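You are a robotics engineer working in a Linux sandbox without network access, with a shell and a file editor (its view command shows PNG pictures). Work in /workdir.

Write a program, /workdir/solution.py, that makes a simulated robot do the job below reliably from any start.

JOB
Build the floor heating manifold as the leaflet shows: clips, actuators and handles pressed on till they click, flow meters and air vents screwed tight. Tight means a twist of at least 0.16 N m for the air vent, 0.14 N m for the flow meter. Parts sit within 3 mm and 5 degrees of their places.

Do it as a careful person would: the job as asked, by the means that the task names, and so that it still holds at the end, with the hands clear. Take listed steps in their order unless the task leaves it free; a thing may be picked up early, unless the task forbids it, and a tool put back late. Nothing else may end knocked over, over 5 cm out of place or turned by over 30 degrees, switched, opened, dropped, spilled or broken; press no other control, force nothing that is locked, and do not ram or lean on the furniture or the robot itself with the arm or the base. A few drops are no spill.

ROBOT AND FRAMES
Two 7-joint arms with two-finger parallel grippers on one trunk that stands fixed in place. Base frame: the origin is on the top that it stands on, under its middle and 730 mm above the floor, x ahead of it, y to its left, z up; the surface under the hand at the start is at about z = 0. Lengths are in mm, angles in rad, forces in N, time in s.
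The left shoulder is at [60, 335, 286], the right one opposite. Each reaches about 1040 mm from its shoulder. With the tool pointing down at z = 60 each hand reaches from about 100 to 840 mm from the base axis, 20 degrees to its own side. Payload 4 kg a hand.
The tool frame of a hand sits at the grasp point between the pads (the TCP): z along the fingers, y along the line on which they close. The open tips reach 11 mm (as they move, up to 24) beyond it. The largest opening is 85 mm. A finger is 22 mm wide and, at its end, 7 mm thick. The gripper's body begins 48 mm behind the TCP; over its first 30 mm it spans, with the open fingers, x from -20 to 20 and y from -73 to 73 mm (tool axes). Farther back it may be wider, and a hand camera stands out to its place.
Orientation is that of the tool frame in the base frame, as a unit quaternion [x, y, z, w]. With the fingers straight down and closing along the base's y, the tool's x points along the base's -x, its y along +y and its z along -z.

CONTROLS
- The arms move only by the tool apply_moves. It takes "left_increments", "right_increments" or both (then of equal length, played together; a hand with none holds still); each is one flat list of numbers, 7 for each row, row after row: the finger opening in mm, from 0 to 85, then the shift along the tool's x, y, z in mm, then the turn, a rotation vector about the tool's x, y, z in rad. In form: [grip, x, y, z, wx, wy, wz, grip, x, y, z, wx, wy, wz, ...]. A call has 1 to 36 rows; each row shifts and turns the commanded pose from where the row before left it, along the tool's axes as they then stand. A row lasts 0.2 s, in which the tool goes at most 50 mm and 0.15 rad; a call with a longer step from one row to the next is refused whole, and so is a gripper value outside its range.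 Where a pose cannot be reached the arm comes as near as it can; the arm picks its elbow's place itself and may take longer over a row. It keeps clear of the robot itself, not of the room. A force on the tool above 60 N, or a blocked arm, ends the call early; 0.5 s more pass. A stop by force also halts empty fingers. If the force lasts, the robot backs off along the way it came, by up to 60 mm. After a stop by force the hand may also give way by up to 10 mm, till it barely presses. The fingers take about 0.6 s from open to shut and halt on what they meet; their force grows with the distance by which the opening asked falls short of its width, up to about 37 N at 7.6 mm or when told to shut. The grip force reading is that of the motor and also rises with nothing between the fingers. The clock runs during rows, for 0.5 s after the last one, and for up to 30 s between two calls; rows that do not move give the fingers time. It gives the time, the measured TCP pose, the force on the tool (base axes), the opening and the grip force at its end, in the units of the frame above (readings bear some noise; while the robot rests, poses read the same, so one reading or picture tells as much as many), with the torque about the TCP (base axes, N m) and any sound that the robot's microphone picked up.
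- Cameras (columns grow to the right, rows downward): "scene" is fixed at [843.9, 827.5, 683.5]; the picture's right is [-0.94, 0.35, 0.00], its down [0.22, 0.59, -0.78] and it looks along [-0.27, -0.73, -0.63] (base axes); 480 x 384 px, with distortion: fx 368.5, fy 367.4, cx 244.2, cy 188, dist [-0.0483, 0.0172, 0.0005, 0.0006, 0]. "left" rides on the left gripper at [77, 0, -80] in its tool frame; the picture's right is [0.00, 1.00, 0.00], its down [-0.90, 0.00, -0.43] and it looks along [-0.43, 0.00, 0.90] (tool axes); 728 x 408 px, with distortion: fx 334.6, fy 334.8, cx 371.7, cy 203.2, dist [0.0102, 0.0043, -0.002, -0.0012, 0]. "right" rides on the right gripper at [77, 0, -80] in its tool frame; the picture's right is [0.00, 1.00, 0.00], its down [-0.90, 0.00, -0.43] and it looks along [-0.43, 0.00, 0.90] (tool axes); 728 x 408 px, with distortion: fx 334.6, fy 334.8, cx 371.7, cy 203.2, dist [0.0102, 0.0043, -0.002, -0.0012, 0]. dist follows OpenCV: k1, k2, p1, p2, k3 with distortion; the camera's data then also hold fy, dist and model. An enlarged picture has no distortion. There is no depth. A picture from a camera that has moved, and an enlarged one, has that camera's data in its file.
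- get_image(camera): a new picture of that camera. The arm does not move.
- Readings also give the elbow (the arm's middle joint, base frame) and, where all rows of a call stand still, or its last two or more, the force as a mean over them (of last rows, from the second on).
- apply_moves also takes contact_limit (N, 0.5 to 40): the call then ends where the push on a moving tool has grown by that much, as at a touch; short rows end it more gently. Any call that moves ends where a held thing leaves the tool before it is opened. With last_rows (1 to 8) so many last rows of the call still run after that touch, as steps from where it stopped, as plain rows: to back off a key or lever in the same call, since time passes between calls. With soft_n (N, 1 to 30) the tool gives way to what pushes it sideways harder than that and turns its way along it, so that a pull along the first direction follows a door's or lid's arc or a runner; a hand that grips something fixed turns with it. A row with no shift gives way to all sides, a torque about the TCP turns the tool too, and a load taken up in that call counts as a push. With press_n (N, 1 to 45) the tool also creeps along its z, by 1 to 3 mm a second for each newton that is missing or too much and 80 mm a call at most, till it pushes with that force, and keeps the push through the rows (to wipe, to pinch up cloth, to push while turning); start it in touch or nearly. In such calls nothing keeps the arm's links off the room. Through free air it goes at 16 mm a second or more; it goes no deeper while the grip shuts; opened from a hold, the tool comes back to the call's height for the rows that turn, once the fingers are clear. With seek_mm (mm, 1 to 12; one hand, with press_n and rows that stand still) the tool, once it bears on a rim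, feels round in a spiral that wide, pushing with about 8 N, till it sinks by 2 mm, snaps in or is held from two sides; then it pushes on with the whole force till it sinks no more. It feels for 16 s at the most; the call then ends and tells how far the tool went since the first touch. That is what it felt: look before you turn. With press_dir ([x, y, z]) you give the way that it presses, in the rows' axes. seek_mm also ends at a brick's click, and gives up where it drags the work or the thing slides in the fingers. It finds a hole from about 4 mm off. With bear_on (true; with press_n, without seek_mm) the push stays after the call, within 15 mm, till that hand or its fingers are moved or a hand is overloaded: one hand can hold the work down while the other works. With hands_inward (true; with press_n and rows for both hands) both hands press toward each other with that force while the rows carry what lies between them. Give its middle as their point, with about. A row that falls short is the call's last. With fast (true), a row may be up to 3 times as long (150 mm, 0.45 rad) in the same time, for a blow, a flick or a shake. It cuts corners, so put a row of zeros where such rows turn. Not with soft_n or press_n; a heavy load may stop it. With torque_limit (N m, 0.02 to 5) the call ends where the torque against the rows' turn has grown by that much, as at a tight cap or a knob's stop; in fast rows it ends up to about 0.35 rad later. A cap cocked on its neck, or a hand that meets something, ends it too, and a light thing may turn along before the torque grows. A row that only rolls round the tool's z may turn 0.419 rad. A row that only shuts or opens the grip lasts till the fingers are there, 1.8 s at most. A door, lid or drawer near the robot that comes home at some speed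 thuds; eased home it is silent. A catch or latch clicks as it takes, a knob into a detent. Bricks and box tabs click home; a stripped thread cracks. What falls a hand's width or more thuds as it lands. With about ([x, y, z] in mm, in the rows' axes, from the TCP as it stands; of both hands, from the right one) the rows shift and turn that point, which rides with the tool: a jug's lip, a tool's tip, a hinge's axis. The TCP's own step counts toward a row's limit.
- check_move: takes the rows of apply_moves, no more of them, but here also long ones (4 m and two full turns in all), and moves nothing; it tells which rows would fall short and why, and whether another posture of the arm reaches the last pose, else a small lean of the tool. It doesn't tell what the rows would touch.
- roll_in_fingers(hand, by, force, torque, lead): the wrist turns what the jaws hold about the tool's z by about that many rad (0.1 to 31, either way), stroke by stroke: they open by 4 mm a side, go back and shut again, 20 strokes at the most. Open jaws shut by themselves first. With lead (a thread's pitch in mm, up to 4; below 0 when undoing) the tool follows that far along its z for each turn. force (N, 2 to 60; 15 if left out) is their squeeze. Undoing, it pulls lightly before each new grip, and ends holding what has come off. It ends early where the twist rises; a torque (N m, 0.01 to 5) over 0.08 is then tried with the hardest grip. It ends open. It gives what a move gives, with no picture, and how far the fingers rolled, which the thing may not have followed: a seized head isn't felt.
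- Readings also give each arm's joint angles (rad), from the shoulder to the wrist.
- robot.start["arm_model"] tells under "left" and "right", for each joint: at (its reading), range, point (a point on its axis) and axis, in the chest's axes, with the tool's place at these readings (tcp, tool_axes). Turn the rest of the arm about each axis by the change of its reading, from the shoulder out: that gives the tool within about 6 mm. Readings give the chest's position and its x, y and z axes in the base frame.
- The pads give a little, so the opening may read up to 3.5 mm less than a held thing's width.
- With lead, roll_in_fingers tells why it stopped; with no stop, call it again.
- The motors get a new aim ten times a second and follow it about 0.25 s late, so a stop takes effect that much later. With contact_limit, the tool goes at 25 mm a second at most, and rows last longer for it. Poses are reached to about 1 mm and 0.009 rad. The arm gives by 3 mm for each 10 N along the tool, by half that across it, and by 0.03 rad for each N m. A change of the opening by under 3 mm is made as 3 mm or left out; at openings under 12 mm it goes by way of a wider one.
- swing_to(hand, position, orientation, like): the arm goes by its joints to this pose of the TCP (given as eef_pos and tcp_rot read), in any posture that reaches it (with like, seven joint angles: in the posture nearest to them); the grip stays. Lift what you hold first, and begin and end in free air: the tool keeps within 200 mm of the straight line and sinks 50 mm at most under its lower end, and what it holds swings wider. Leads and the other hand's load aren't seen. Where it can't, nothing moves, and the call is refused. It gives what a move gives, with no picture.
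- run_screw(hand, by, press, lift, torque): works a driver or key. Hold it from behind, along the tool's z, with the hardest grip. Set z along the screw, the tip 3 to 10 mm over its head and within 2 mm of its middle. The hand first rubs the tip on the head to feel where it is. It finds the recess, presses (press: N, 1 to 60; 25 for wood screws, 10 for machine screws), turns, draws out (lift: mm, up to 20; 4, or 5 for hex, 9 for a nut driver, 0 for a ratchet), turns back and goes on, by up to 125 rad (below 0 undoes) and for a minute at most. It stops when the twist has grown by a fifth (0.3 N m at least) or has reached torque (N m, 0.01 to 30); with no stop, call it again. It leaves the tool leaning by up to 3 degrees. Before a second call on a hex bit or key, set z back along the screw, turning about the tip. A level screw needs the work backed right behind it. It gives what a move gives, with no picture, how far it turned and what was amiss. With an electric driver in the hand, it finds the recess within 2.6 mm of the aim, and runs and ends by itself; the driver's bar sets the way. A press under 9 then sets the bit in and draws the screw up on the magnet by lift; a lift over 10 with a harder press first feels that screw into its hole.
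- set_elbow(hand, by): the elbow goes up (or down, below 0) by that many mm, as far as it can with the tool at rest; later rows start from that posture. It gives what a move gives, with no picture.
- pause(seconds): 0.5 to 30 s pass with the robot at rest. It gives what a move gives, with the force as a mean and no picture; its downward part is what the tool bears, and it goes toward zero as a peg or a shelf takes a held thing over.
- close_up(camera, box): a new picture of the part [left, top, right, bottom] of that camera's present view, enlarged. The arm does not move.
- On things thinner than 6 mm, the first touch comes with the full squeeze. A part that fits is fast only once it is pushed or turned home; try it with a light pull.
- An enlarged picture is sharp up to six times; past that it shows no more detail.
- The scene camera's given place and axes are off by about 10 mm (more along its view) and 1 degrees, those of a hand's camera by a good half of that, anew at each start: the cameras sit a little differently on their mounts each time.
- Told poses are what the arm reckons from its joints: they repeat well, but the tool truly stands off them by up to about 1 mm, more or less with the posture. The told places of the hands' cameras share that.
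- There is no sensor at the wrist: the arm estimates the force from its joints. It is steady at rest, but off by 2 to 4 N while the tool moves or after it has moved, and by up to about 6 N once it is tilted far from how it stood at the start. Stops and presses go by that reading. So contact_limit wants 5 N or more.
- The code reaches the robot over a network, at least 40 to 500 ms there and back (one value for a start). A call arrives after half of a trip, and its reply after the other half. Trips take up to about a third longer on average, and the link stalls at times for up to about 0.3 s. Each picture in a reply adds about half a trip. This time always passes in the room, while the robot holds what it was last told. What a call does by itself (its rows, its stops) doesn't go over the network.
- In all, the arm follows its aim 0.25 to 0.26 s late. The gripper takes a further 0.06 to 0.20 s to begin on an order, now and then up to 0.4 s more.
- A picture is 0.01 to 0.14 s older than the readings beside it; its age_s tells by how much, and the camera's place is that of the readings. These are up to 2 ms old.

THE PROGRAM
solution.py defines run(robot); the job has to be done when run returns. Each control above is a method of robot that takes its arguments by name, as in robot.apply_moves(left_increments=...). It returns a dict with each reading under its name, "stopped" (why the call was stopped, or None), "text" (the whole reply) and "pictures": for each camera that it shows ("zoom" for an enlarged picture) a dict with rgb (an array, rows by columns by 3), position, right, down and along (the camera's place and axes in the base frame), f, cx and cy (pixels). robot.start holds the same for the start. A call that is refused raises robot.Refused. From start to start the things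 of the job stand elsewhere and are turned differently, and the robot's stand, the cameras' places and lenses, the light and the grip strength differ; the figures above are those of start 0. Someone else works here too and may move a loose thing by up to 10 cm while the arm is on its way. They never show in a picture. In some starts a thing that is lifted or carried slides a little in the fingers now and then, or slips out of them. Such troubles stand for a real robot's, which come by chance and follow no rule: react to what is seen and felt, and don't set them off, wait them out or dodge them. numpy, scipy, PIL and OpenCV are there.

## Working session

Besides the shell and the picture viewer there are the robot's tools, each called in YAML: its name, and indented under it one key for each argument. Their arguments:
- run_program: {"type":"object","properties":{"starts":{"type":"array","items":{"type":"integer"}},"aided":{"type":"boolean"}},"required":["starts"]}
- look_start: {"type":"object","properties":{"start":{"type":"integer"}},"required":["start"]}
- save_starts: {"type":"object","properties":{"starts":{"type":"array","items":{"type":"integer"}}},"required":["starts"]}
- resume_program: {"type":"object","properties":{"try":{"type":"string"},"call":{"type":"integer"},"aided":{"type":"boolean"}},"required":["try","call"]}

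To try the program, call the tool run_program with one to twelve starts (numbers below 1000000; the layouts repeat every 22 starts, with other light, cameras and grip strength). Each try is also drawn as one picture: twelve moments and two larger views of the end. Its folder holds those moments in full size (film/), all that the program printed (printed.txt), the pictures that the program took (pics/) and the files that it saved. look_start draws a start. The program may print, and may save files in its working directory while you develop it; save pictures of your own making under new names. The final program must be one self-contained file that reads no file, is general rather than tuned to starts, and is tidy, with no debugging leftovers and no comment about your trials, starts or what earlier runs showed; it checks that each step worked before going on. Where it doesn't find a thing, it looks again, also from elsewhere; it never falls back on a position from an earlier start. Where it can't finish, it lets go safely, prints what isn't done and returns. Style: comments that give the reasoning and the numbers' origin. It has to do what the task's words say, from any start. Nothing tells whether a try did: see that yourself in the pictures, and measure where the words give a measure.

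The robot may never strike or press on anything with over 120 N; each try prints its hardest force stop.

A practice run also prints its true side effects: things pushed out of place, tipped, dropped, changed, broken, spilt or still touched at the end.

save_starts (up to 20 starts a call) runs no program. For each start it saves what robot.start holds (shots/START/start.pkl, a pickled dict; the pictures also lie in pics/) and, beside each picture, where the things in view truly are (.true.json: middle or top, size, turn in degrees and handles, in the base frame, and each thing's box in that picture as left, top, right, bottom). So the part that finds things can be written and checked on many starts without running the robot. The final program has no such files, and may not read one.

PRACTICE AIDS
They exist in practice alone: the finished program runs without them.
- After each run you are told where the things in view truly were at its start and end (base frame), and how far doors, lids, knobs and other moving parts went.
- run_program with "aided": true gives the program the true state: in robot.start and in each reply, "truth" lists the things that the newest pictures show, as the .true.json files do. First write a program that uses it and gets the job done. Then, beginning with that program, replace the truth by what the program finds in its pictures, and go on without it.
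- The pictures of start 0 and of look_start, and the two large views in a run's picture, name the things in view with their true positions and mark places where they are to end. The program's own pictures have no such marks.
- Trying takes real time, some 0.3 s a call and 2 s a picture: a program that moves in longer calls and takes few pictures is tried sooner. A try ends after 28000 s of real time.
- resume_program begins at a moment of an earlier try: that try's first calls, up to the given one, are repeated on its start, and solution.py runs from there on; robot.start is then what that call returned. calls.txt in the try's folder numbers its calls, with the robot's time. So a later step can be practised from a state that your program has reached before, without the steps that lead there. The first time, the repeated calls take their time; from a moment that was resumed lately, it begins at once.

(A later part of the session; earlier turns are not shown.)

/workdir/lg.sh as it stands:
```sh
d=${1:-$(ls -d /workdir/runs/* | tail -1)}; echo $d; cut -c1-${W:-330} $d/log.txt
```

```bash
cd /workdir; W=400 sh lg.sh
```

```text
/workdir/runs/018_start0
== #179 fetch clip at 110 mm on the flow bar (cpu 0, pics 0, 5 s, sim 0)
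  #186 update [-456.  -239.3] clip[-456.4 -238.8    9. ] t90 q0.62; clip[-467.3 -169.2   21.1] t160 q0.67; blue handle[-360.2 -228.1   24. ] t90 q0.77
  take r clip[-456.4 -238.8    9. ] t90 q0.62 w48/64 c2.3 lean -29 z 33.4
   #189 see clip q0.67 [-0.  -0.4 -0.1] [-0.  -0.  -0.2]
   #191 apply r {} [-448.3 -234.1   33.3] F [1.1 0.2 0.5] Mz 0.03 w 48.5 
  put [-581.1 -107.8   23.5] lean 60 tilt 0
   #194 hand clip q0.64 [-0.5 -0.2  0.5] [-0.1 -0.2 -0.1]
   #194 hand clip q0.65 [ 3.1 -0.  -1.6] [-0.  -0.2  0. ]
   #194 hand clip q0.66 [ 6.  -0.2 -2.8] [-0.1 -0.5 -0.2]
   #196 apply r {'contact_limit': 5} [-580.9 -108.4   23.9] F [-1.8 -5.2  0.4] Mz 0.19 w 48.5 STOP
  take r clip[-559.8 -120.6   14. ] t0 q0.55 w48/64 c0.3 lean 0 z 28.0
   #200 see clip q0.71 [ 0.2  0.2 -0.3] [0.  0.  0.2]
   #202 apply r {} [-559.4 -120.1   28.3] F [ 1.  -1.3  1.7] Mz 0.12 w 48.5 
== #203 mount clip at 110 mm on the flow bar (cpu 4, pics 6, 106 s, sim 455)
   #205 hand clip q0.76 [-0.8 -0.   0.7] [-0.2  1.5  0.2]
   #205 hand clip q0.76 [-1.  -0.  -3.2] [-0.2  1.4  0.2]
   #205 hand clip q0.13 [-0.2  0.  -0.4] [-0.  -1.3  0. ]
   #206 local bar 0.48 [ 0.4 -0.2  0. ]
   #208 apply r {'contact_limit': 5} [110.2  47.6  84.8] F [ 2.2 -0.8  4.1] Mz 0.03 w 48.5 STOP
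   #209 apply r {'press_n': 25} [110.7  47.1  84.6] F [ 0.  -6.3 24.4] Mz 0.03 w 48.5 
   #210 apply r {'press_n': 36} [110.2  47.3  83.6] F [ -3.5 -11.9  36.2] Mz -0.05 w 48.5 heard: snap
   #211 apply r {'press_n': 2} [110.3  47.3  83.6] F [ 1.7 -2.   8.9] Mz -0.03 w 48.5 
   #215 see clip q0.82 [ 0.4 -0.5  0.4] [ 0.1 -0.3 -0. ]
== #215 fetch red handle at -193 mm on the flow bar (cpu 4, pics 9, 171 s, sim 474)
   swing r [-0.1  0.8 -0.6  1.4  0.5  1.1 -0.1] [ 0.   0.7 -0.4  1.4  0.3  1.   0. ] off 2.7
  #224 update [-270.8 -125.9] red handle[-271.  -125.8   23.5] t90 q0.83; clip[-258.1 -219.2   24. ] t89 q0.69; actuator[-290.1  -31.6   40. ] t0 q0.75
  take r red handle[-271.  -125.8   23.5] t90 q0.83 w52/68 c3.4 lean -30 z 40.9
   #227 see red handle q0.88 [ 0.2 -0.   0. ] [-0.   0.   0.2]
   #229 apply r {} [-258.6 -130.5   41.2] F [ 2.1 -0.1  1. ] Mz -0.14 w 52.1 
  put [-276.8 -124.5   39.1] lean 60 tilt 0
   #232 hand red handle q0.83 [-1.2 -0.1  1. ] [ 0.  -2.1 -0.1]
   #232 hand red handle q0.84 [ 1.7 -0.1 -0.3] [ 0.  -2.5 -0.1]
   #232 hand red handle q0.78 [ 5.1 -0.1 -2.8] [ 0.   2.7 -0.1]
   #234 apply r {'contact_limit': 5} [-277.6 -124.9   40.5] F [-2.4 -4.1  4.2] Mz -0.37 w 52.1 
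  take r red handle[-259.4 -119.9   27. ] t0 q0.55 w17/35 c0.3 lean 0 z 43.0
   #239 see red handle q0.83 [ 0.  -0.2  0.1] [0.  0.  1.1]
   #241 apply r {} [-258.7 -120.3   43.9] F [ 3.6 -2.4  2.7] Mz 0.07 w 16.8 
== #242 mount red handle at -193 mm on the flow bar (cpu 8, pics 15, 287 s, sim 534)
   #243 apply r {} [-232.3  -82.3  145.4] F [ 1.5 -3.7  1.5] Mz 0.05 w 0.0 stopped in row 5 (right hand): the held thing left the tool; the commanded pose is now the measured one
!! #243 red handle at -193 mm on the flow bar: a move was stopped: stopped in row 5 (right hand): the held thing left the tool; the commanded pose is now the measured one
  #251 update [-232.3  -82.3] actuator[-290.   -31.8   40. ] t0 q0.69; red handle[-301.2 -128.    23.5] t90 q0.84; actuator[-252.7   10.7   34. ] t90 q0.67; clip[-258.1 -219.2   24. ] t89 q0.69
== #251 fetch red handle at -193 mm on the flow bar (cpu 12, pics 18, 319 s, sim 551)
  #257 update [-301.2 -128. ] red handle[-301.2 -127.7   23.5] t89 q0.83; actuator[-290.2  -31.8   40. ] t0 q0.65; clip[-257.8 -218.9   24. ] t89 q0.69
  take r red handle[-301.2 -127.7   23.5] t89 q0.83 w52/68 c0.8 lean 0 z 39.6
   #260 see red handle q0.88 [0.5 0.1 0.3] [-0.  -0.   0.2]
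   #262 apply r {} [-300.  -126.    40.8] F [ 0.  -0.1  1.6] Mz 0.01 w 52.1 
  put [-318.3 -119.    39.6] lean 0 tilt 90
   #265 hand red handle q0.77 [-1.5 -0.1  0.4] [ 0.2 -2.  -0.3]
   #265 hand red handle q0.77 [-1.7 -0.1 -3.3] [ 0.2 -2.6 -0.3]
   #265 hand red handle q0.12 [ 1.4 -0.1 -0.8] [-0. -2.  0.]
   #267 apply r {'contact_limit': 5} [-319.9 -118.9   40.8] F [ 0.5 -0.3  4.6] Mz 0.11 w 52.1 
  #276 update [-321.2 -119.6] red handle[-322.3 -119.9   23.5] t90 q0.82; actuator[-290.3  -31.7   40. ] t0 q0.75
  take r red handle[-322.3 -119.9   23.5] t90 q0.82 w52/68 c0.8 lean 0 z 39.6
   #279 see red handle q0.88 [0.4 0.3 0.4] [-0.  -0.   0.1]
   #282 apply r {} [-321.2 -117.7   42.1] F [2.6 0.4 3. ] Mz -0.05 w 52.1 
  put [-318.3 -119.    39.6] lean 0 tilt 90
   #285 hand red handle q0.79 [-0.8 -0.1  0.1] [ 0.2 -3.2 -0.3]
   #285 hand red handle q0.78 [-1.  -0.1 -3.6] [ 0.2 -3.4 -0.3]
   #285 hand red handle q0.15 [ 2.6 -0.  -1.5] [-0.  0. -0.]
   #287 apply r {'contact_limit': 5} [-319.6 -118.4   42.2] F [-0.4 -2.2  4.7] Mz 0.04 w 52.1 
  #296 update [-320.9 -119.1] red handle[-321.4 -119.1   23.5] t90 q0.82; actuator[-290.1  -31.7   40. ] t0 q0.76
  take r red handle[-321.4 -119.1   23.5] t90 q0.82 w52/68 c0.8 lean 0 z 39.6
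   #299 see red handle q0.87 [0.2 0.1 0.4] [-0.  -0.   0.2]
   #301 apply r {} [-320.4 -117.1   41.2] F [-0.1 -1.6  2.3] Mz -0.01 w 52.1 
  put [-318.3 -119.    39.6] lean 0 tilt 90
   #304 hand red handle q0.78 [-0.9 -0.1  0.4] [ 0.2 -2.8 -0.4]
   #304 hand red handle q0.78 [-1.1 -0.1 -3.4] [ 0.2 -3.1 -0.4]
   #304 hand red handle q0.13 [ 2.5 -0.1 -1.3] [-0.   0.4  0. ]
   #306 apply r {'contact_limit': 5} [-319.5 -119.1   41.1] F [ 1.1 -1.9  6.1] Mz -0.04 w 52.1 
  #315 update [-320.9 -119.8] red handle[-321.4 -119.7   23.5] t89 q0.83; actuator[-290.1  -31.7   40. ] t0 q0.75
  take r red handle[-321.4 -119.7   23.5] t89 q0.83 w52/68 c0.8 lean 0 z 39.6
   #318 see red handle q0.87 [0.2 0.3 0.3] [-0.  -0.   0.1]
   #320 apply r {} [-320.6 -117.7   41.2] F [ 1.7 -3.6  4.5] Mz -0.07 w 52.1 
  put [-318.3 -119.    39.6] lean 0 tilt 90
   #323 hand red handle q0.79 [-0.6 -0.2  0.3] [-0.1 -2.4  0.1]
   #323 hand red handle q0.79 [-0.8 -0.1 -3.3] [-0.1 -2.8  0.1]
   #323 hand red handle q0.14 [1.6 0.  0.1] [-0.  -0.6  0. ]
   #325 apply r {'contact_limit': 5} [-319.6 -118.9   41.2] F [-0.4 -0.1  6.6] Mz 0.00 w 52.1 
  #334 update [-320.7 -119.5] red handle[-320.9 -119.6   23.5] t89 q0.82; actuator[-289.9  -31.7   40. ] t0 q0.76
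  take r red handle[-320.9 -119.6   23.5] t89 q0.82 w52/68 c0.8 lean 0 z 39.6
   #337 see red handle q0.87 [-0.   0.3  0.4] [-0.  -0.   0.2]
   #339 apply r {} [-320.2 -117.4   40.1] F [ 0.6 -1.6  3.5] Mz 0.12 w 52.1 
  put [-318.3 -119.    39.6] lean 0 tilt 90
   #342 hand red handle q0.76 [-0.9 -0.   0.4] [ 0.4 -2.7 -0.5]
   #342 hand red handle q0.76 [-1.1 -0.  -3.3] [ 0.4 -3.  -0.5]
   #342 hand red handle q0.12 [ 1.6 -0.2 -0.3] [ 0.1  1.  -0.1]
   #344 apply r {'contact_limit': 5} [-319.9 -118.9   40.2] F [0.6 0.1 2.7] Mz 0.03 w 52.1 STOP
  #353 update [-321.2 -119.6] red handle[-321.5 -119.7   23.5] t90 q0.83; actuator[-290.   -31.8   40. ] t0 q0.75
  take r red handle[-321.5 -119.7   23.5] t90 q0.83 w52/68 c0.8 lean 0 z 39.6
   #356 see red handle q0.87 [-0.5 -0.3  0.3] [ 0.   0.  -0.1]
   #358 apply r {} [-320.6 -119.    39.9] F [ 1.  -1.1  1.7] Mz 0.01 w 52.1 
  put [-318.3 -119.    39.6] lean 0 tilt 90
   #361 hand red handle q0.81 [-0.2 -0.1 -0.1] [ 0.2 -1.9 -0.2]
   #361 hand red handle q0.81 [-0.4 -0.1 -3.9] [ 0.2 -2.1 -0.2]
   #361 hand red handle q0.25 [-0.6 -0.1 -1.2] [-0.  -3.6 -0.1]
   #363 apply r {'contact_limit': 5} [-319.  -119.6   39.9] F [-0.9 -1.6  1.9] Mz 0.11 w 52.1 STOP
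  #372 update [-320.6 -120.4] red handle[-320.3 -120.    23.5] t90 q0.83; actuator[-290.1  -31.7   40. ] t0 q0.68
  take r red handle[-320.3 -120.    23.5] t90 q0.83 w52/68 c0.8 lean 0 z 39.6
   #375 see red handle q0.87 [-0.2 -0.2  0.2] [ 0.   0.  -0.1]
   #377 apply r {} [-318.5 -118.9   39.5] F [ 1.5 -1.2  2.6] Mz -0.01 w 52.1 
  put [-318.3 -119.    39.6] lean 0 tilt 90
   #380 hand red handle q0.81 [-0.  -0.2 -0.1] [-0.1 -1.8  0.1]
   #380 hand red handle q0.81 [-0.2 -0.1 -3.8] [-0.2 -1.8  0.1]
   #380 hand red handle q0.25 [-0.6 -0.  -1.2] [ 0.  -4.9 -0.2]
   #382 apply r {'contact_limit': 5} [-318.  -118.7   39.6] F [ 0.  -1.3  2.2] Mz 0.09 w 52.1 STOP
!! #384 red handle at -193 mm on the flow bar: no red handle could be stood up
== #385 fetch red handle at -193 mm on the flow bar (cpu 36, pics 53, 800 s, sim 799)
  #392 update [-320.  -119.9] red handle[-319.8 -119.6   23.5] t89 q0.83; actuator[-290.1  -31.5   40. ] t0 q0.76
  take r red handle[-319.8 -119.6   23.5] t89 q0.83 w52/68 c0.8 lean 0 z 39.6
   #395 see red handle q0.87 [-0.3 -0.4  0.3] [ 0.   0.  -0.2]
   #397 apply r {} [-317.9 -118.3   39.7] F [0.4 2.3 2.7] Mz -0.01 w 52.1 
  put [-318.3 -119.    39.6] lean 0 tilt 90
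   #400 hand red handle q0.81 [-0.  -0.1  0. ] [-0.2 -2.3  0.2]
   #400 hand red handle q0.81 [-0.2 -0.1 -3.7] [-0.2 -2.5  0.2]
   #400 hand red handle q0.25 [-0.6 -0.  -0.9] [-0.  -5.3 -0.1]
   #402 apply r {'contact_limit': 5} [-317.5 -118.3   39.7] F [ 0.1 -0.2  1.5] Mz 0.11 w 52.1 STOP
  #411 update [-320.  -119.7] red handle[-319.4 -119.3   23.5] t89 q0.83; actuator[-289.9  -31.5   40. ] t0 q0.76
  take r red handle[-319.4 -119.3   23.5] t89 q0.83 w52/68 c0.8 lean 0 z 39.6
   #414 see red handle q0.87 [-0.5 -0.6  0.3] [ 0.   0.  -0.1]
   #416 apply r {} [-318.6 -118.5   39.9] F [0.4 0.9 2.7] Mz 0.07 w 52.1 
  put [-318.3 -119.    39.6] lean 0 tilt 90
   #419 hand red handle q0.80 [-0.1 -0.1 -0.1] [-0.1 -1.9  0.1]
   #419 hand red handle q0.80 [-0.3 -0.1 -3.8] [-0.1 -2.   0.1]
   #419 hand red handle q0.25 [-0.5 -0.  -1.5] [ 0.  -5.4 -0.2]
   #421 apply r {'contact_limit': 5} [-318.9 -118.4   39.7] F [-1.5 -1.6  6. ] Mz 0.05 w 52.1 
  #430 update [-320.5 -119.3] red handle[-320.  -118.9   23.5] t90 q0.82; actuator[-290.   -31.5   40. ] t0 q0.74
  take r red handle[-320.  -118.9   23.5] t90 q0.82 w52/68 c0.8 lean 0 z 39.6
   #433 see red handle q0.87 [0.2 0.2 0.4] [-0.  -0.   0.2]
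   #435 apply r {} [-318.6 -117.4   39.9] F [ 0.6 -0.9  4.9] Mz 0.01 w 52.1 
  put [-318.3 -119.    39.6] lean 0 tilt 90
   #438 hand red handle q0.77 [-0.9 -0.1  0.5] [ 0.1 -2.5 -0.1]
   #438 hand red handle q0.77 [-1.  -0.1 -3.4] [ 0.1 -2.9 -0.1]
   #438 hand red handle q0.13 [ 1.5 -0.2 -0.2] [-0.  -0.3  0. ]
   #440 apply r {'contact_limit': 5} [-319.3 -118.9   39.9] F [ 0.6 -0.3  3.3] Mz 0.11 w 52.1 STOP
  #449 update [-320.8 -119.7] red handle[-321.2 -120.    23.5] t89 q0.82; actuator[-290.1  -31.8   40. ] t0 q0.74
  take r red handle[-321.2 -120.    23.5] t89 q0.82 w52/68 c0.8 lean 0 z 39.6
   #453 see red handle q0.87 [0.2 0.2 0.4] [-0.  -0.   0.2]
   #455 apply r {} [-318.8 -118.7   40.4] F [ 2.6 -0.4  4. ] Mz 0.09 w 52.1 
  put [-318.3 -119.    39.6] lean 0 tilt 90
   #458 hand red handle q0.79 [-0.7 -0.2  0.4] [ 0.  -2.9 -0.1]
   #458 hand red handle q0.79 [-0.9 -0.1 -3.4] [-0.  -3.2 -0.1]
   #458 hand red handle q0.15 [ 1.5  0.  -0.1] [-0.   0.1 -0. ]
   #460 apply r {'contact_limit': 5} [-317.7 -118.8   40.3] F [-1.2 -1.5  4.8] Mz 0.11 w 52.1 
  #469 update [-319.7 -120. ] red handle[-320.  -120.2   23.5] t89 q0.83; actuator[-290.1  -31.7   40. ] t0 q0.76
  take r red handle[-320.  -120.2   23.5] t89 q0.83 w52/68 c0.8 lean 0 z 39.6
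   #472 see red handle q0.87 [-0.2 -0.3  0.2] [ 0.   0.  -0.1]
   #474 apply r {} [-317.8 -119.2   40.2] F [-0.3 -2.1  2.5] Mz -0.05 w 52.1 
  put [-318.3 -119.    39.6] lean 0 tilt 90
   #477 hand red handle q0.81 [ 0.1 -0.1 -0.2] [ 0.1 -1.9 -0.1]
   #477 hand red handle q0.81 [-0.1 -0.1 -3.9] [ 0.1 -2.2 -0.1]
   #477 hand red handle q0.28 [-0.6 -0.1 -1.9] [ 0.  -3.4 -0.2]
   #479 apply r {'contact_limit': 5} [-316.9 -118.3   40.3] F [-0.6 -1.5  6. ] Mz -0.03 w 52.1 
  #488 update [-319.3 -119.7] red handle[-319.1 -119.4   23.5] t89 q0.82; actuator[-290.1  -31.6   40. ] t0 q0.76
  take r red handle[-319.1 -119.4   23.5] t89 q0.82 w52/68 c0.8 lean 0 z 39.6
   #491 see red handle q0.86 [-0.3 -0.3  0.2] [ 0.   0.  -0.2]
   #493 apply r {} [-317.  -117.9   39.3] F [ 0.4 -2.5  2. ] Mz 0.02 w 52.1 
  put [-318.3 -119.    39.6] lean 0 tilt 90
   #496 hand red handle q0.81 [-0.2 -0.1 -0.1] [-0.1 -1.7  0.1]
   #496 hand red handle q0.80 [-0.3 -0.1 -3.9] [-0.1 -1.9  0.1]
   #496 hand red handle q0.22 [-0.5 -0.1 -0.7] [0.  0.7 0. ]
   #498 apply r {'contact_limit': 5} [-317.1 -118.2   39.5] F [ 0.5 -0.3  5.4] Mz 0.07 w 52.1 
  #507 update [-319.7 -119.7] red handle[-319.2 -119.1   23.5] t89 q0.83; actuator[-290.   -31.8   40. ] t0 q0.77
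  take r red handle[-319.2 -119.1   23.5] t89 q0.83 w52/68 c0.8 lean 0 z 39.6
   #510 see red handle q0.87 [0.2 0.1 0.4] [-0. -0.  0.]
   #513 apply r {} [-316.6 -116.9   40.4] F [ 1.2 -3.5  2. ] Mz -0.01 w 52.1 
  put [-318.3 -119.    39.6] lean 0 tilt 90
   #516 hand red handle q0.77 [-0.7 -0.2  0.5] [ 0.2 -3.  -0.2]
   #516 hand red handle q0.78 [-0.9 -0.1 -3.2] [ 0.1 -3.3 -0.2]
   #516 hand red handle q0.14 [1.1 0.  0.2] [ 0.1  2.  -0.1]
   #518 apply r {'contact_limit': 5} [-317.1 -118.    40.5] F [-1.  -2.   3.6] Mz -0.14 w 52.1 STOP
!! #520 red handle at -193 mm on the flow bar: no red handle could be stood up
== #521 fetch red handle at -193 mm on the flow bar (cpu 61, pics 88, 1295 s, sim 1041)
  #528 update [-319.7 -119.6] red handle[-320.1 -119.6   23.5] t89 q0.83; actuator[-290.1  -31.8   40. ] t0 q0.75
  take r red handle[-320.1 -119.6   23.5] t89 q0.83 w52/68 c0.8 lean 0 z 39.6
   #532 see red handle q0.88 [0.2 0.3 0.3] [-0.  -0.   0.1]
   #534 apply r {} [-318.3 -118.8   39.8] F [ 1.  -1.1  3.1] Mz 0.06 w 52.1 
  put [-318.3 -119.    39.6] lean 0 tilt 90
   #537 hand red handle q0.77 [-0.9 -0.2  0.5] [-0.1 -2.7  0.1]
   #537 hand red handle q0.77 [-1.1 -0.2 -3.3] [-0.1 -3.   0.1]
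   #537 hand red handle q0.14 [0.4 0.1 1. ] [-0.  -0.8  0. ]
   #539 apply r {'contact_limit': 5} [-318.9 -119.8   39.8] F [-0.7 -2.2  5.6] Mz 0.00 w 52.1 
  #548 update [-320.3 -120.6] red handle[-320.6 -120.7   23.5] t89 q0.83; actuator[-290.   -31.7   40. ] t0 q0.75
  take r red handle[-320.6 -120.7   23.5] t89 q0.83 w52/68 c0.8 lean 0 z 39.6
   #551 see red handle q0.87 [-0.1 -0.   0.4] [-0.  -0.   0.2]
   #553 apply r {} [-318.5 -119.9   39.9] F [ 1.3 -1.5  3.7] Mz 0.04 w 52.1 
  put [-318.3 -119.    39.6] lean 0 tilt 90
   #556 hand red handle q0.76 [-0.4 -0.2  0.4] [-0.1 -2.8  0.2]
   #556 hand red handle q0.77 [-0.6 -0.2 -3.3] [-0.1 -3.2  0.1]
   #556 hand red handle q0.14 [ 0.7 -0.2  1.2] [ 0.  1. -0.]
   #558 apply r {'contact_limit': 5} [-318.1 -119.4   39.8] F [ 0.2 -0.3  6.7] Mz 0.24 w 52.1 
  #567 update [-320.1 -120.5] red handle[-319.9 -120.5   23.5] t90 q0.82; actuator[-290.1  -31.7   40. ] t0 q0.73
  take r red handle[-319.9 -120.5   23.5] t90 q0.82 w52/68 c0.8 lean 0 z 39.6
   #570 see red handle q0.88 [0.1 0.2 0.4] [-0.  -0.   0.2]
   #572 apply r {} [-318.4 -119.4   39.9] F [ 0.  -1.8  3.2] Mz 0.07 w 52.1 
  put [-318.3 -119.    39.6] lean 0 tilt 90
   #575 hand red handle q0.78 [-0.8 -0.1  0.6] [ 0.1 -2.6 -0.1]
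   #575 hand red handle q0.77 [-1.  -0.1 -3. ] [ 0.  -2.9 -0.1]
   #575 hand red handle q0.13 [ 1.3 -0.   0.4] [-0.  -1.3  0. ]
< truncated lines 201-238 >
...d handle could be stood up
== #656 fetch red handle at -193 mm on the flow bar (cpu 82, pics 123, 1820 s, sim 1282)
  #663 update [-319.8 -119.6] red handle[-320.1 -119.7   23.5] t89 q0.82; actuator[-290.   -31.7   40. ] t0 q0.74
  take r red handle[-320.1 -119.7   23.5] t89 q0.82 w52/68 c0.8 lean 0 z 39.6
   #666 see red handle q0.87 [-0.   0.2  0.3] [-0.  -0.   0.2]
   #668 apply r {} [-318.3 -119.6   40.1] F [ 1.5 -3.5  1.2] Mz -0.01 w 52.1 
  put [-318.3 -119.    39.6] lean 0 tilt 90
   #671 hand red handle q0.77 [-0.7 -0.2  0.2] [-0.3 -3.3  0.4]
   #671 hand red handle q0.77 [-0.8 -0.2 -3.6] [-0.3 -3.5  0.4]
   #671 hand red handle q0.13 [1.4 0.1 0. ] [ 0. -0. -0.]
   #673 apply r {'contact_limit': 5} [-319.2 -120.6   40.3] F [-0.6 -2.8  7.8] Mz 0.04 w 52.1 
  #682 update [-320.5 -121.3] red handle[-320.7 -121.5   23.5] t90 q0.83; actuator[-290.1  -31.8   40. ] t0 q0.74
  take r red handle[-320.7 -121.5   23.5] t90 q0.83 w52/68 c0.8 lean 0 z 39.6
   #685 see red handle q0.87 [0.1 0.2 0.4] [-0.  -0.   0.2]
   #688 apply r {} [-319.2 -120.8   40.5] F [ 0.  -1.8  1.4] Mz -0.02 w 52.1 
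  put [-318.3 -119.    39.6] lean 0 tilt 90
   #691 hand red handle q0.78 [-0.5 -0.2  0.5] [-0.2 -3.4  0.2]
   #691 hand red handle q0.77 [-0.7 -0.1 -3.1] [-0.2 -3.7  0.2]
   #691 hand red handle q0.18 [ 1.  -0.1  0.9] [0.  1.3 0. ]
   #693 apply r {'contact_limit': 5} [-319.8 -120.2   40.5] F [-0.8 -1.7  4.1] Mz 0.09 w 52.1 
  #702 update [-321.1 -120.8] red handle[-321.1 -120.7   23.5] t90 q0.82; actuator[-290.1  -31.7   40. ] t0 q0.73
  take r red handle[-321.1 -120.7   23.5] t90 q0.82 w52/68 c0.8 lean 0 z 39.6
   #705 see red handle q0.87 [0.2 0.1 0.3] [-0.  -0.   0.1]
   #708 apply r {} [-320.  -120.6   41.3] F [-1.2 -0.9  3.3] Mz 0.00 w 52.1 
  put [-318.3 -119.    39.6] lean 0 tilt 90
   #711 hand red handle q0.79 [-0.4 -0.2  0.3] [-0.1 -3.3  0.1]
   #711 hand red handle q0.79 [-0.6 -0.2 -3.4] [-0.1 -3.6  0.1]
   #711 hand red handle q0.14 [ 1.8 -0.1 -0.3] [-0.1 -0.3  0.1]
   #713 apply r {'contact_limit': 5} [-321.1 -121.2   42.1] F [ 1.5 -1.7  4.8] Mz 0.06 w 52.1 
  #722 update [-321.4 -121.1] red handle[-320.3 -120.8   23.5] t89 q0.83; actuator[-290.   -31.8   40. ] t0 q0.75
  take r red handle[-320.3 -120.8   23.5] t89 q0.83 w52/68 c0.8 lean 0 z 39.6
   #725 see red handle q0.87 [0.1 0.2 0.4] [-0.  -0.   0.3]
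   #728 apply r {} [-319.7 -121.3   42. ] F [-1.  -2.4  1.1] Mz 0.03 w 52.1 
  put [-318.3 -119.    39.6] lean 0 tilt 90
   #731 hand red handle q0.79 [-0.4 -0.2 -0. ] [-0.2 -3.1  0.3]
   #731 hand red handle q0.79 [-0.6 -0.2 -3.8] [-0.2 -3.4  0.3]
   #731 hand red handle q0.17 [ 2.1 -0.1 -0.4] [ 0.  -1.5 -0. ]
   #733 apply r {'contact_limit': 5} [-321.1 -121.9   41.8] F [ 1.3 -0.5  3.3] Mz 0.00 w 52.1 
   swing r [ 0.4  0.7  0.4  1.5 -0.3  1.  -2.5] [ 0.4  0.7  0.4  1.5 -0.3  1.  -2.5] off 2.9
  #744 update [-321.3 -121.9] red handle[-321.5 -122.    23.5] t90 q0.83; actuator[-290.   -31.7   40. ] t0 q0.72
  take r red handle[-321.5 -122.    23.5] t90 q0.83 w52/68 c0.8 lean 0 z 39.6
   #747 see red handle q0.87 [-0.5 -0.4  0.2] [ 0.   0.  -0.1]
   #749 apply r {} [-320.7 -121.4   39.9] F [ 1.4 -1.6  2.2] Mz 0.07 w 52.1 
  put [-318.3 -119.    39.6] lean 0 tilt 90
   #752 hand red handle q0.81 [-0.4 -0.2 -0.1] [-0.1 -1.6  0. ]
   #752 hand red handle q0.81 [-0.6 -0.1 -3.8] [-0.1 -1.8  0. ]
   #752 hand red handle q0.23 [-0.6 -0.1 -1.3] [-0.  -1.2  0. ]
   #754 apply r {'contact_limit': 5} [-319.2 -119.6   39.6] F [-0.6 -1.4  0.6] Mz -0.01 w 52.1 STOP
  #763 update [-320.6 -120.4] red handle[-320.  -119.9   23.5] t90 q0.83; actuator[-290.   -31.7   40. ] t0 q0.69
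  take r red handle[-320.  -119.9   23.5] t90 q0.83 w52/68 c0.8 lean 0 z 39.6
   #766 see red handle q0.87 [-0.4 -0.2  0.3] [ 0.   0.  -0.2]
   #768 apply r {} [-318.3 -118.7   40.5] F [ 1.4 -2.   3.2] Mz 0.03 w 52.1 
  put [-318.3 -119.    39.6] lean 0 tilt 90
   #771 hand red handle q0.81 [-0.2 -0.2 -0.2] [-0.2 -1.9  0.1]
   #771 hand red handle q0.81 [-0.4 -0.2 -3.9] [-0.2 -2.   0.1]
   #771 hand red handle q0.23 [-0.7 -0.1 -0.9] [-0.  -1.7  0.1]
   #773 apply r {'contact_limit': 5} [-318.1 -118.1   40.6] F [-0.1 -1.6  2.8] Mz 0.04 w 52.1 STOP
  #782 update [-320.3 -119.3] red handle[-319.7 -118.6   23.5] t90 q0.83; actuator[-290.   -31.5   40. ] t0 q0.75
  take r red handle[-319.7 -118.6   23.5] t90 q0.83 w52/68 c0.8 lean 0 z 39.6
   #785 see red handle q0.87 [0.2 0.1 0.4] [-0.  -0.   0.1]
   #787 apply r {} [-317.9 -117.3   39.9] F [-1.3 -1.   2.2] Mz 0.03 w 52.1 
  put [-318.3 -119.    39.6] lean 0 tilt 90
   #790 hand red handle q0.78 [-0.8 -0.1  0.5] [ 0.  -2.4 -0.1]
   #790 hand red handle q0.78 [-1.  -0.1 -3.2] [ 0.  -2.8 -0.1]
   #790 hand red handle q0.14 [ 1.8 -0.1 -0.5] [-0. -0.  0.]
   #792 apply r {'contact_limit': 5} [-318.4 -118.9   39.8] F [ 0.7 -2.2  3.3] Mz -0.11 w 52.1 STOP
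!! #794 red handle at -193 mm on the flow bar: no red handle could be stood up
== #795 fetch red handle at -193 mm on the flow bar (cpu 106, pics 158, 2325 s, sim 1531)
  #802 update [-320.2 -119.9] red handle[-320.4 -119.9   23.5] t90 q0.82; actuator[-290.   -31.8   40. ] t0 q0.75
  take r red handle[-320.4 -119.9   23.5] t90 q0.82 w52/68 c0.8 lean 0 z 39.6
   #805 see red handle q0.87 [0.2 0.1 0.3] [-0.  -0.   0.1]
   #807 apply r {} [-318.1 -119.1   40.4] F [ 0.8 -1.   1.7] Mz -0.01 w 52.1 
  put [-318.3 -119.    39.6] lean 0 tilt 90
   #810 hand red handle q0.77 [-0.8 -0.2  0.4] [-0.3 -2.5  0.4]
   #810 hand red handle q0.78 [-1.  -0.2 -3.3] [-0.3 -2.8  0.4]
   #810 hand red handle q0.18 [ 0.8 -0.   0.6] [ 0.1 -0.3 -0.1]
   #812 apply r {'contact_limit': 5} [-318.  -119.9   40.4] F [-1.4 -2.2  6.9] Mz -0.16 w 52.1 
  #821 update [-319.9 -121. ] red handle[-320.1 -121.1   23.5] t90 q0.83; actuator[-290.   -31.8   40. ] t0 q0.76
  take r red handle[-320.1 -121.1   23.5] t90 q0.83 w52/68 c0.8 lean 0 z 39.6
   #824 see red handle q0.87 [-0.   0.3  0.4] [-0.  -0.   0.2]
   #826 apply r {} [-318.1 -120.7   40.6] F [-0.6 -2.2  2.8] Mz -0.06 w 52.1 
  put [-318.3 -119.    39.6] lean 0 tilt 90
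   #829 hand red handle q0.78 [-0.7 -0.2  0.3] [-0.3 -3.2  0.3]
   #829 hand red handle q0.78 [-0.8 -0.2 -3.5] [-0.3 -3.5  0.3]
   #829 hand red handle q0.17 [1.4 0.1 0.1] [ 0.  -1.3 -0. ]
   #831 apply r {'contact_limit': 5} [-318.6 -120.    40.4] F [ 0.2 -2.6  7.5] Mz -0.01 w 52.1 
  #840 update [-320.1 -120.9] red handle[-320.5 -121.2   23.5] t89 q0.83; actuator[-290.   -31.7   40. ] t0 q0.75
  take r red handle[-320.5 -121.2   23.5] t89 q0.83 w52/68 c0.8 lean 0 z 39.6
   #843 see red handle q0.87 [-0.3 -0.2  0.3] [ 0.   0.  -0.2]
   #845 apply r {} [-318.6 -121.    40.2] F [ 2.1 -2.3  3. ] Mz -0.09 w 52.1 
  put [-318.3 -119.    39.6] lean 0 tilt 90
   #848 hand red handle q0.81 [-0.2 -0.1 -0.3] [ 0.4 -1.8 -0.5]
   #848 hand red handle q0.81 [-0.4 -0.1 -4.1] [ 0.4 -1.9 -0.5]
   #848 hand red handle q0.24 [-0.5 -0.2 -1.2] [ 0.  -1.1 -0.1]
   #850 apply r {'contact_limit': 5} [-317.8 -119.7   40.3] F [-0.2 -2.1  6.7] Mz -0.05 w 52.1 
  #859 update [-319.6 -120.8] red handle[-319.2 -120.8   23.5] t89 q0.83; actuator[-290.1  -31.8   40. ] t0 q0.69
  take r red handle[-319.2 -120.8   23.5] t89 q0.83 w52/68 c0.8 lean 0 z 39.6
   #862 see red handle q0.86 [-0.1 -0.3  0.3] [ 0.   0.  -0.3]
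   #864 apply r {} [-316.4 -120.6   39.7] F [ 1.2 -1.   2.7] Mz -0.15 w 52.1 
  put [-318.3 -119.    39.6] lean 0 tilt 90
   #867 hand red handle q0.79 [ 0.  -0.1 -0.2] [ 0.5 -2.  -0.6]
   #867 hand red handle q0.81 [-0.1 -0.1 -3.9] [ 0.5 -2.2 -0.6]
   #867 hand red handle q0.26 [-0.8 -0.1 -0.9] [ 0.1 -4.8 -0.2]
   #869 apply r {'contact_limit': 5} [-317.1 -119.3   39.7] F [-0.4  0.6  3.1] Mz -0.01 w 52.1 STOP
  #878 update [-319.5 -120.7] red handle[-319.  -120.5   23.5] t89 q0.84; actuator[-289.9  -31.8   40. ] t0 q0.68
  take r red handle[-319.  -120.5   23.5] t89 q0.84 w52/68 c0.8 lean 0 z 39.6
   #881 see red handle q0.86 [-0.4 -0.6  0.2] [ 0.   0.  -0.3]
   #884 apply r {} [-318.1 -119.4   40.2] F [ 0.6 -0.4 -0.2] Mz -0.04 w 52.1 
  put [-318.3 -119.    39.6] lean 0 tilt 90
   #887 hand red handle q0.81 [ 0.1 -0.2 -0.1] [-0.1 -2.   0.1]
   #887 hand red handle q0.81 [-0.1 -0.1 -3.8] [-0.2 -2.1  0.1]
   #887 hand red handle q0.25 [-0.4 -0.1 -1.2] [ 0.  -5.1 -0.1]
   #889 apply r {'contact_limit': 5} [-318.2 -118.7   40.2] F [-0.2 -0.9  2.9] Mz -0.07 w 52.1 STOP
  #898 update [-319.9 -119.7] red handle[-319.8 -119.5   23.5] t89 q0.82; actuator[-290.1  -31.7   40. ] t0 q0.76
  take r red handle[-319.8 -119.5   23.5] t89 q0.82 w52/68 c0.8 lean 0 z 39.6
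   #901 see red handle q0.86 [-0.3 -0.3  0.2] [ 0.   0.  -0.2]
   #903 apply r {} [-318.2 -118.6   40. ] F [0.2 0.1 1.6] Mz 0.04 w 52.1 
  put [-318.3 -119.    39.6] lean 0 tilt 90
   #906 hand red handle q0.81 [ 0.3 -0.2 -0.2] [-0.3 -1.3  0.3]
   #906 hand red handle q0.81 [ 0.  -0.2 -3.9] [-0.3 -1.4  0.3]
   #906 hand red handle q0.30 [-0.5 -0.  -2.3] [ 0.  -2.9 -0.1]
   #908 apply r {'contact_limit': 5} [-318.  -118.6   40.1] F [ 0.9 -0.6  4.1] Mz -0.09 w 52.1 STOP
  #917 update [-319.9 -119.7] red handle[-320.1 -119.4   23.5] t89 q0.82; actuator[-290.1  -31.6   40. ] t0 q0.76
  take r red handle[-320.1 -119.4   23.5] t89 q0.82 w52/68 c0.8 lean 0 z 39.6
   #920 see red handle q0.88 [0.4 0.2 0.4] [-0.  -0.   0.1]
   #922 apply r {} [-318.3 -118.5   40.2] F [ 0.7 -1.7  1.7] Mz -0.01 w 52.1 
  put [-318.3 -119.    39.6] lean 0 tilt 90
   #925 hand red handle q0.77 [-0.4 -0.1  0.5] [ 0.2 -2.7 -0.4]
   #925 hand red handle q0.77 [-0.6 -0.  -3.2] [ 0.2 -3.1 -0.4]
   #925 hand red handle q0.13 [ 1.4 -0.2 -0.5] [-0.  -1.4  0. ]
   #927 apply r {'contact_limit': 5} [-320.  -119.4   40.2] F [-1.4 -1.1  5.7] Mz -0.02 w 52.1 STOP
!! #929 red handle at -193 mm on the flow bar: no red handle could be stood up
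== #930 fetch red handle at -193 mm on the flow bar (cpu 130, pics 193, 2821 s, sim 1777)
  #937 update [-321.3 -120.2] red handle[-321.  -120.1   23.5] t89 q0.82; actuator[-290.   -31.8   40. ] t0 q0.73
  take r red handle[-321.  -120.1   23.5] t89 q0.82 w52/68 c0.8 lean 0 z 39.6
   #940 see red handle q0.87 [-0.4 -0.   0.2] [ 0.   0.  -0.1]
   #942 apply r {} [-318.8 -119.1   39.9] F [ 0.1 -3.7  2.9] Mz -0.01 w 52.1 
  put [-318.3 -119.    39.6] lean 0 tilt 90
   #945 hand red handle q0.81 [ 0.1 -0.1 -0.2] [ 0.2 -1.9 -0.3]
   #945 hand red handle q0.82 [-0.  -0.1 -3.9] [ 0.2 -2.1 -0.3]
   #945 hand red handle q0.25 [-0.6 -0.1 -1. ] [ 0.  -4.6 -0.2]
   #947 apply r {'contact_limit': 5} [-316.9 -118.3   39.6] F [ 0.9 -2.4  3.3] Mz 0.00 w 52.1 STOP
  #956 update [-319.4 -119.7] red handle[-319.2 -119.2   23.5] t90 q0.83; actuator[-290.1  -31.5   40. ] t0 q0.75
  take r red handle[-319.2 -119.2   23.5] t90 q0.83 w52/68 c0.8 lean 0 z 39.6
   #959 see red handle q0.87 [-0.4 -0.6  0.2] [ 0.   0.  -0.2]
   #961 apply r {} [-318.3 -119.2   40.4] F [ 0.7 -1.7  3.4] Mz -0.09 w 52.1 
  put [-318.3 -119.    39.6] lean 0 tilt 90
   #964 hand red handle q0.81 [-0.1 -0.1 -0. ] [ 0.2 -1.8 -0.2]
   #964 hand red handle q0.81 [-0.3 -0.1 -3.8] [ 0.2 -2.1 -0.2]
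   #964 hand red handle q0.25 [-0.5 -0.1 -1.2] [ 0.  -4.2 -0.1]
   #966 apply r {'contact_limit': 5} [-319.2 -119.1   40.5] F [ 0.1 -0.8  7.8] Mz -0.05 w 52.1 
  #975 update [-320.4 -119.8] red handle[-320.  -119.4   23.5] t89 q0.83; actuator[-290.1  -31.5   40. ] t0 q0.76
  take r red handle[-320.  -119.4   23.5] t89 q0.83 w52/68 c0.8 lean 0 z 39.6
   #978 see red handle q0.87 [-0.1 -0.4  0.3] [ 0.   0.  -0.2]
   #980 apply r {} [-318.3 -117.8   39.9] F [1. 0. 3.] Mz -0.07 w 52.1 
  put [-318.3 -119.    39.6] lean 0 tilt 90
   #983 hand red handle q0.81 [-0.1 -0.1 -0.1] [-0.1 -1.7  0.1]
   #983 hand red handle q0.80 [-0.2 -0.1 -3.9] [-0.1 -1.8  0.1]
   #983 hand red handle q0.23 [-0.4 -0.1 -1.2] [-0.  -1.5 -0. ]
   #985 apply r {'contact_limit': 5} [-318.3 -118.    39.8] F [-1.1 -1.8  2.3] Mz -0.01 w 52.1 STOP
  #994 update [-320.5 -119.3] red handle[-320.2 -119.    23.5] t90 q0.83; actuator[-290.2  -31.5   40. ] t0 q0.75
  take r red handle[-320.2 -119.    23.5] t90 q0.83 w52/68 c0.8 lean 0 z 39.6
   #997 see red handle q0.87 [-0.4 -0.5  0.2] [ 0.   0.  -0.3]
   #999 apply r {} [-318.  -117.6   39.8] F [-0.1 -1.4  1.3] Mz -0.05 w 52.1 
  put [-318.3 -119.    39.6] lean 0 tilt 90
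   #1002 hand red handle q0.81 [-0.3 -0.2 -0.1] [-0.  -1.9 -0. ]
   #1002 hand red handle q0.82 [-0.4 -0.1 -3.9] [-0.  -2.1 -0.1]
   #1002 hand red handle q0.23 [-0.6 -0.1 -1.3] [ 0.  -4.1 -0.2]
   #1004 apply r {'contact_limit': 5} [-316.7 -118.2   39.8] F [ 0.8 -1.5  5.2] Mz 0.03 w 52.1 
  #1013 update [-319.5 -119.8] red handle[-318.8 -119.3   23.5] t89 q0.83; actuator[-290.1  -31.7   40. ] t0 q0.76
  take r red handle[-318.8 -119.3   23.5] t89 q0.83 w52/68 c0.8 lean 0 z 39.6
   #1016 see red handle q0.86 [-0.3 -0.4  0.3] [ 0.   0.  -0.1]
   #1018 apply r {} [-316.7 -117.4   39.3] F [-0.2 -2.2  2.2] Mz 0.09 w 52.1 
  put [-318.3 -119.    39.6] lean 0 tilt 90
   #1021 hand red handle q0.81 [-0.1 -0.2 -0.3] [-0.4 -1.9  0.4]
   #1021 hand red handle q0.80 [-0.3 -0.2 -4. ] [-0.4 -2.1  0.4]
   #1021 hand red handle q0.23 [-0.8 -0.  -0.9] [-0.  -2.4 -0. ]
   #1023 apply r {'contact_limit': 5} [-316.8 -117.5   39. ] F [-0.4 -1.4  2.8] Mz 0.05 w 52.1 STOP
  #1032 update [-319.6 -119.1] red handle[-319.1 -118.6   23.5] t90 q0.82; actuator[-290.1  -31.5   40. ] t0 q0.76
  take r red handle[-319.1 -118.6   23.5] t90 q0.82 w52/68 c0.8 lean 0 z 39.6
   #1035 see red handle q0.87 [-0.  -0.3  0.3] [ 0.   0.  -0.1]
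   #1037 apply r {} [-317.4 -117.1   40.7] F [-0.6 -0.6  2.2] Mz -0.15 w 52.1 
  put [-318.3 -119.    39.6] lean 0 tilt 90
   #1040 hand red handle q0.81 [ 0.3 -0.2 -0.2] [-0.3 -2.3  0.4]
   #1040 hand red handle q0.82 [ 0.1 -0.1 -3.9] [-0.3 -2.4  0.4]
   #1040 hand red handle q0.48 [-2.9 -0.1 -1.1] [  0.1 -12.4  -0.1]
   #1042 apply r {'contact_limit': 5} [-318.3 -118.    40.6] F [-1.2 -0.7  3.9] Mz -0.08 w 52.1 
  #1051 update [-320.5 -119.2] red handle[-320.5 -119.1   23.5] t90 q0.84; actuator[-290.2  -31.7   40. ] t0 q0.74
  take r red handle[-320.5 -119.1   23.5] t90 q0.84 w52/68 c0.8 lean 0 z 39.6
   #1054 see red handle q0.86 [-0.2 -0.4  0.3] [ 0.   0.  -0.1]
   #1056 apply r {} [-318.8 -117.5   40.4] F [ 1.2 -3.6  4.5] Mz -0.01 w 52.1 
  put [-318.3 -119.    39.6] lean 0 tilt 90
   #1059 hand red handle q0.81 [-0.1 -0.2 -0.4] [-0.4 -2.1  0.4]
   #1059 hand red handle q0.81 [-0.3 -0.2 -4.1] [-0.4 -2.2  0.4]
   #1059 hand red handle q0.23 [-0.6 -0.  -0.9] [-0.1 -1.2  0. ]
   #1061 apply r {'contact_limit': 5} [-318.1 -117.6   40.4] F [ 1.1 -1.8  5.2] Mz 0.00 w 52.1 
!! #1063 red handle at -193 mm on the flow bar: no red handle could be stood up
Traceback (most recent call last):
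  File "solution.py", line 1836, in run
  File "solution.py", line 1844, in EXTRA
  File "solution.py", line 1714, in persist
<run_path>.Stuck: red handle at -193 mm on the flow bar: gave up

== end #1063 cpu 154 pics 228 {'get_image': 124, 'sim': 2023, 'apply_moves': 2966, 'close_up': 77, 'swing_to': 3} 303 MB
```

```bash
cd /workdir; ls; wc -l dev/[0-9]*.py
```

```text
build.py
dev
lg.sh
pics
runs
shots
show.py
solution.py
start0
t3.sh
tool_mont.py
v
    9 dev/00_head.py
  132 dev/10_geom.py
  168 dev/20_parts.py
  337 dev/30_vision.py
  184 dev/35_find.py
   78 dev/40_room.py
  191 dev/45_arm.py
  179 dev/50_plan.py
  437 dev/60_job.py
  109 dev/90_dev.py
 1824 total
```

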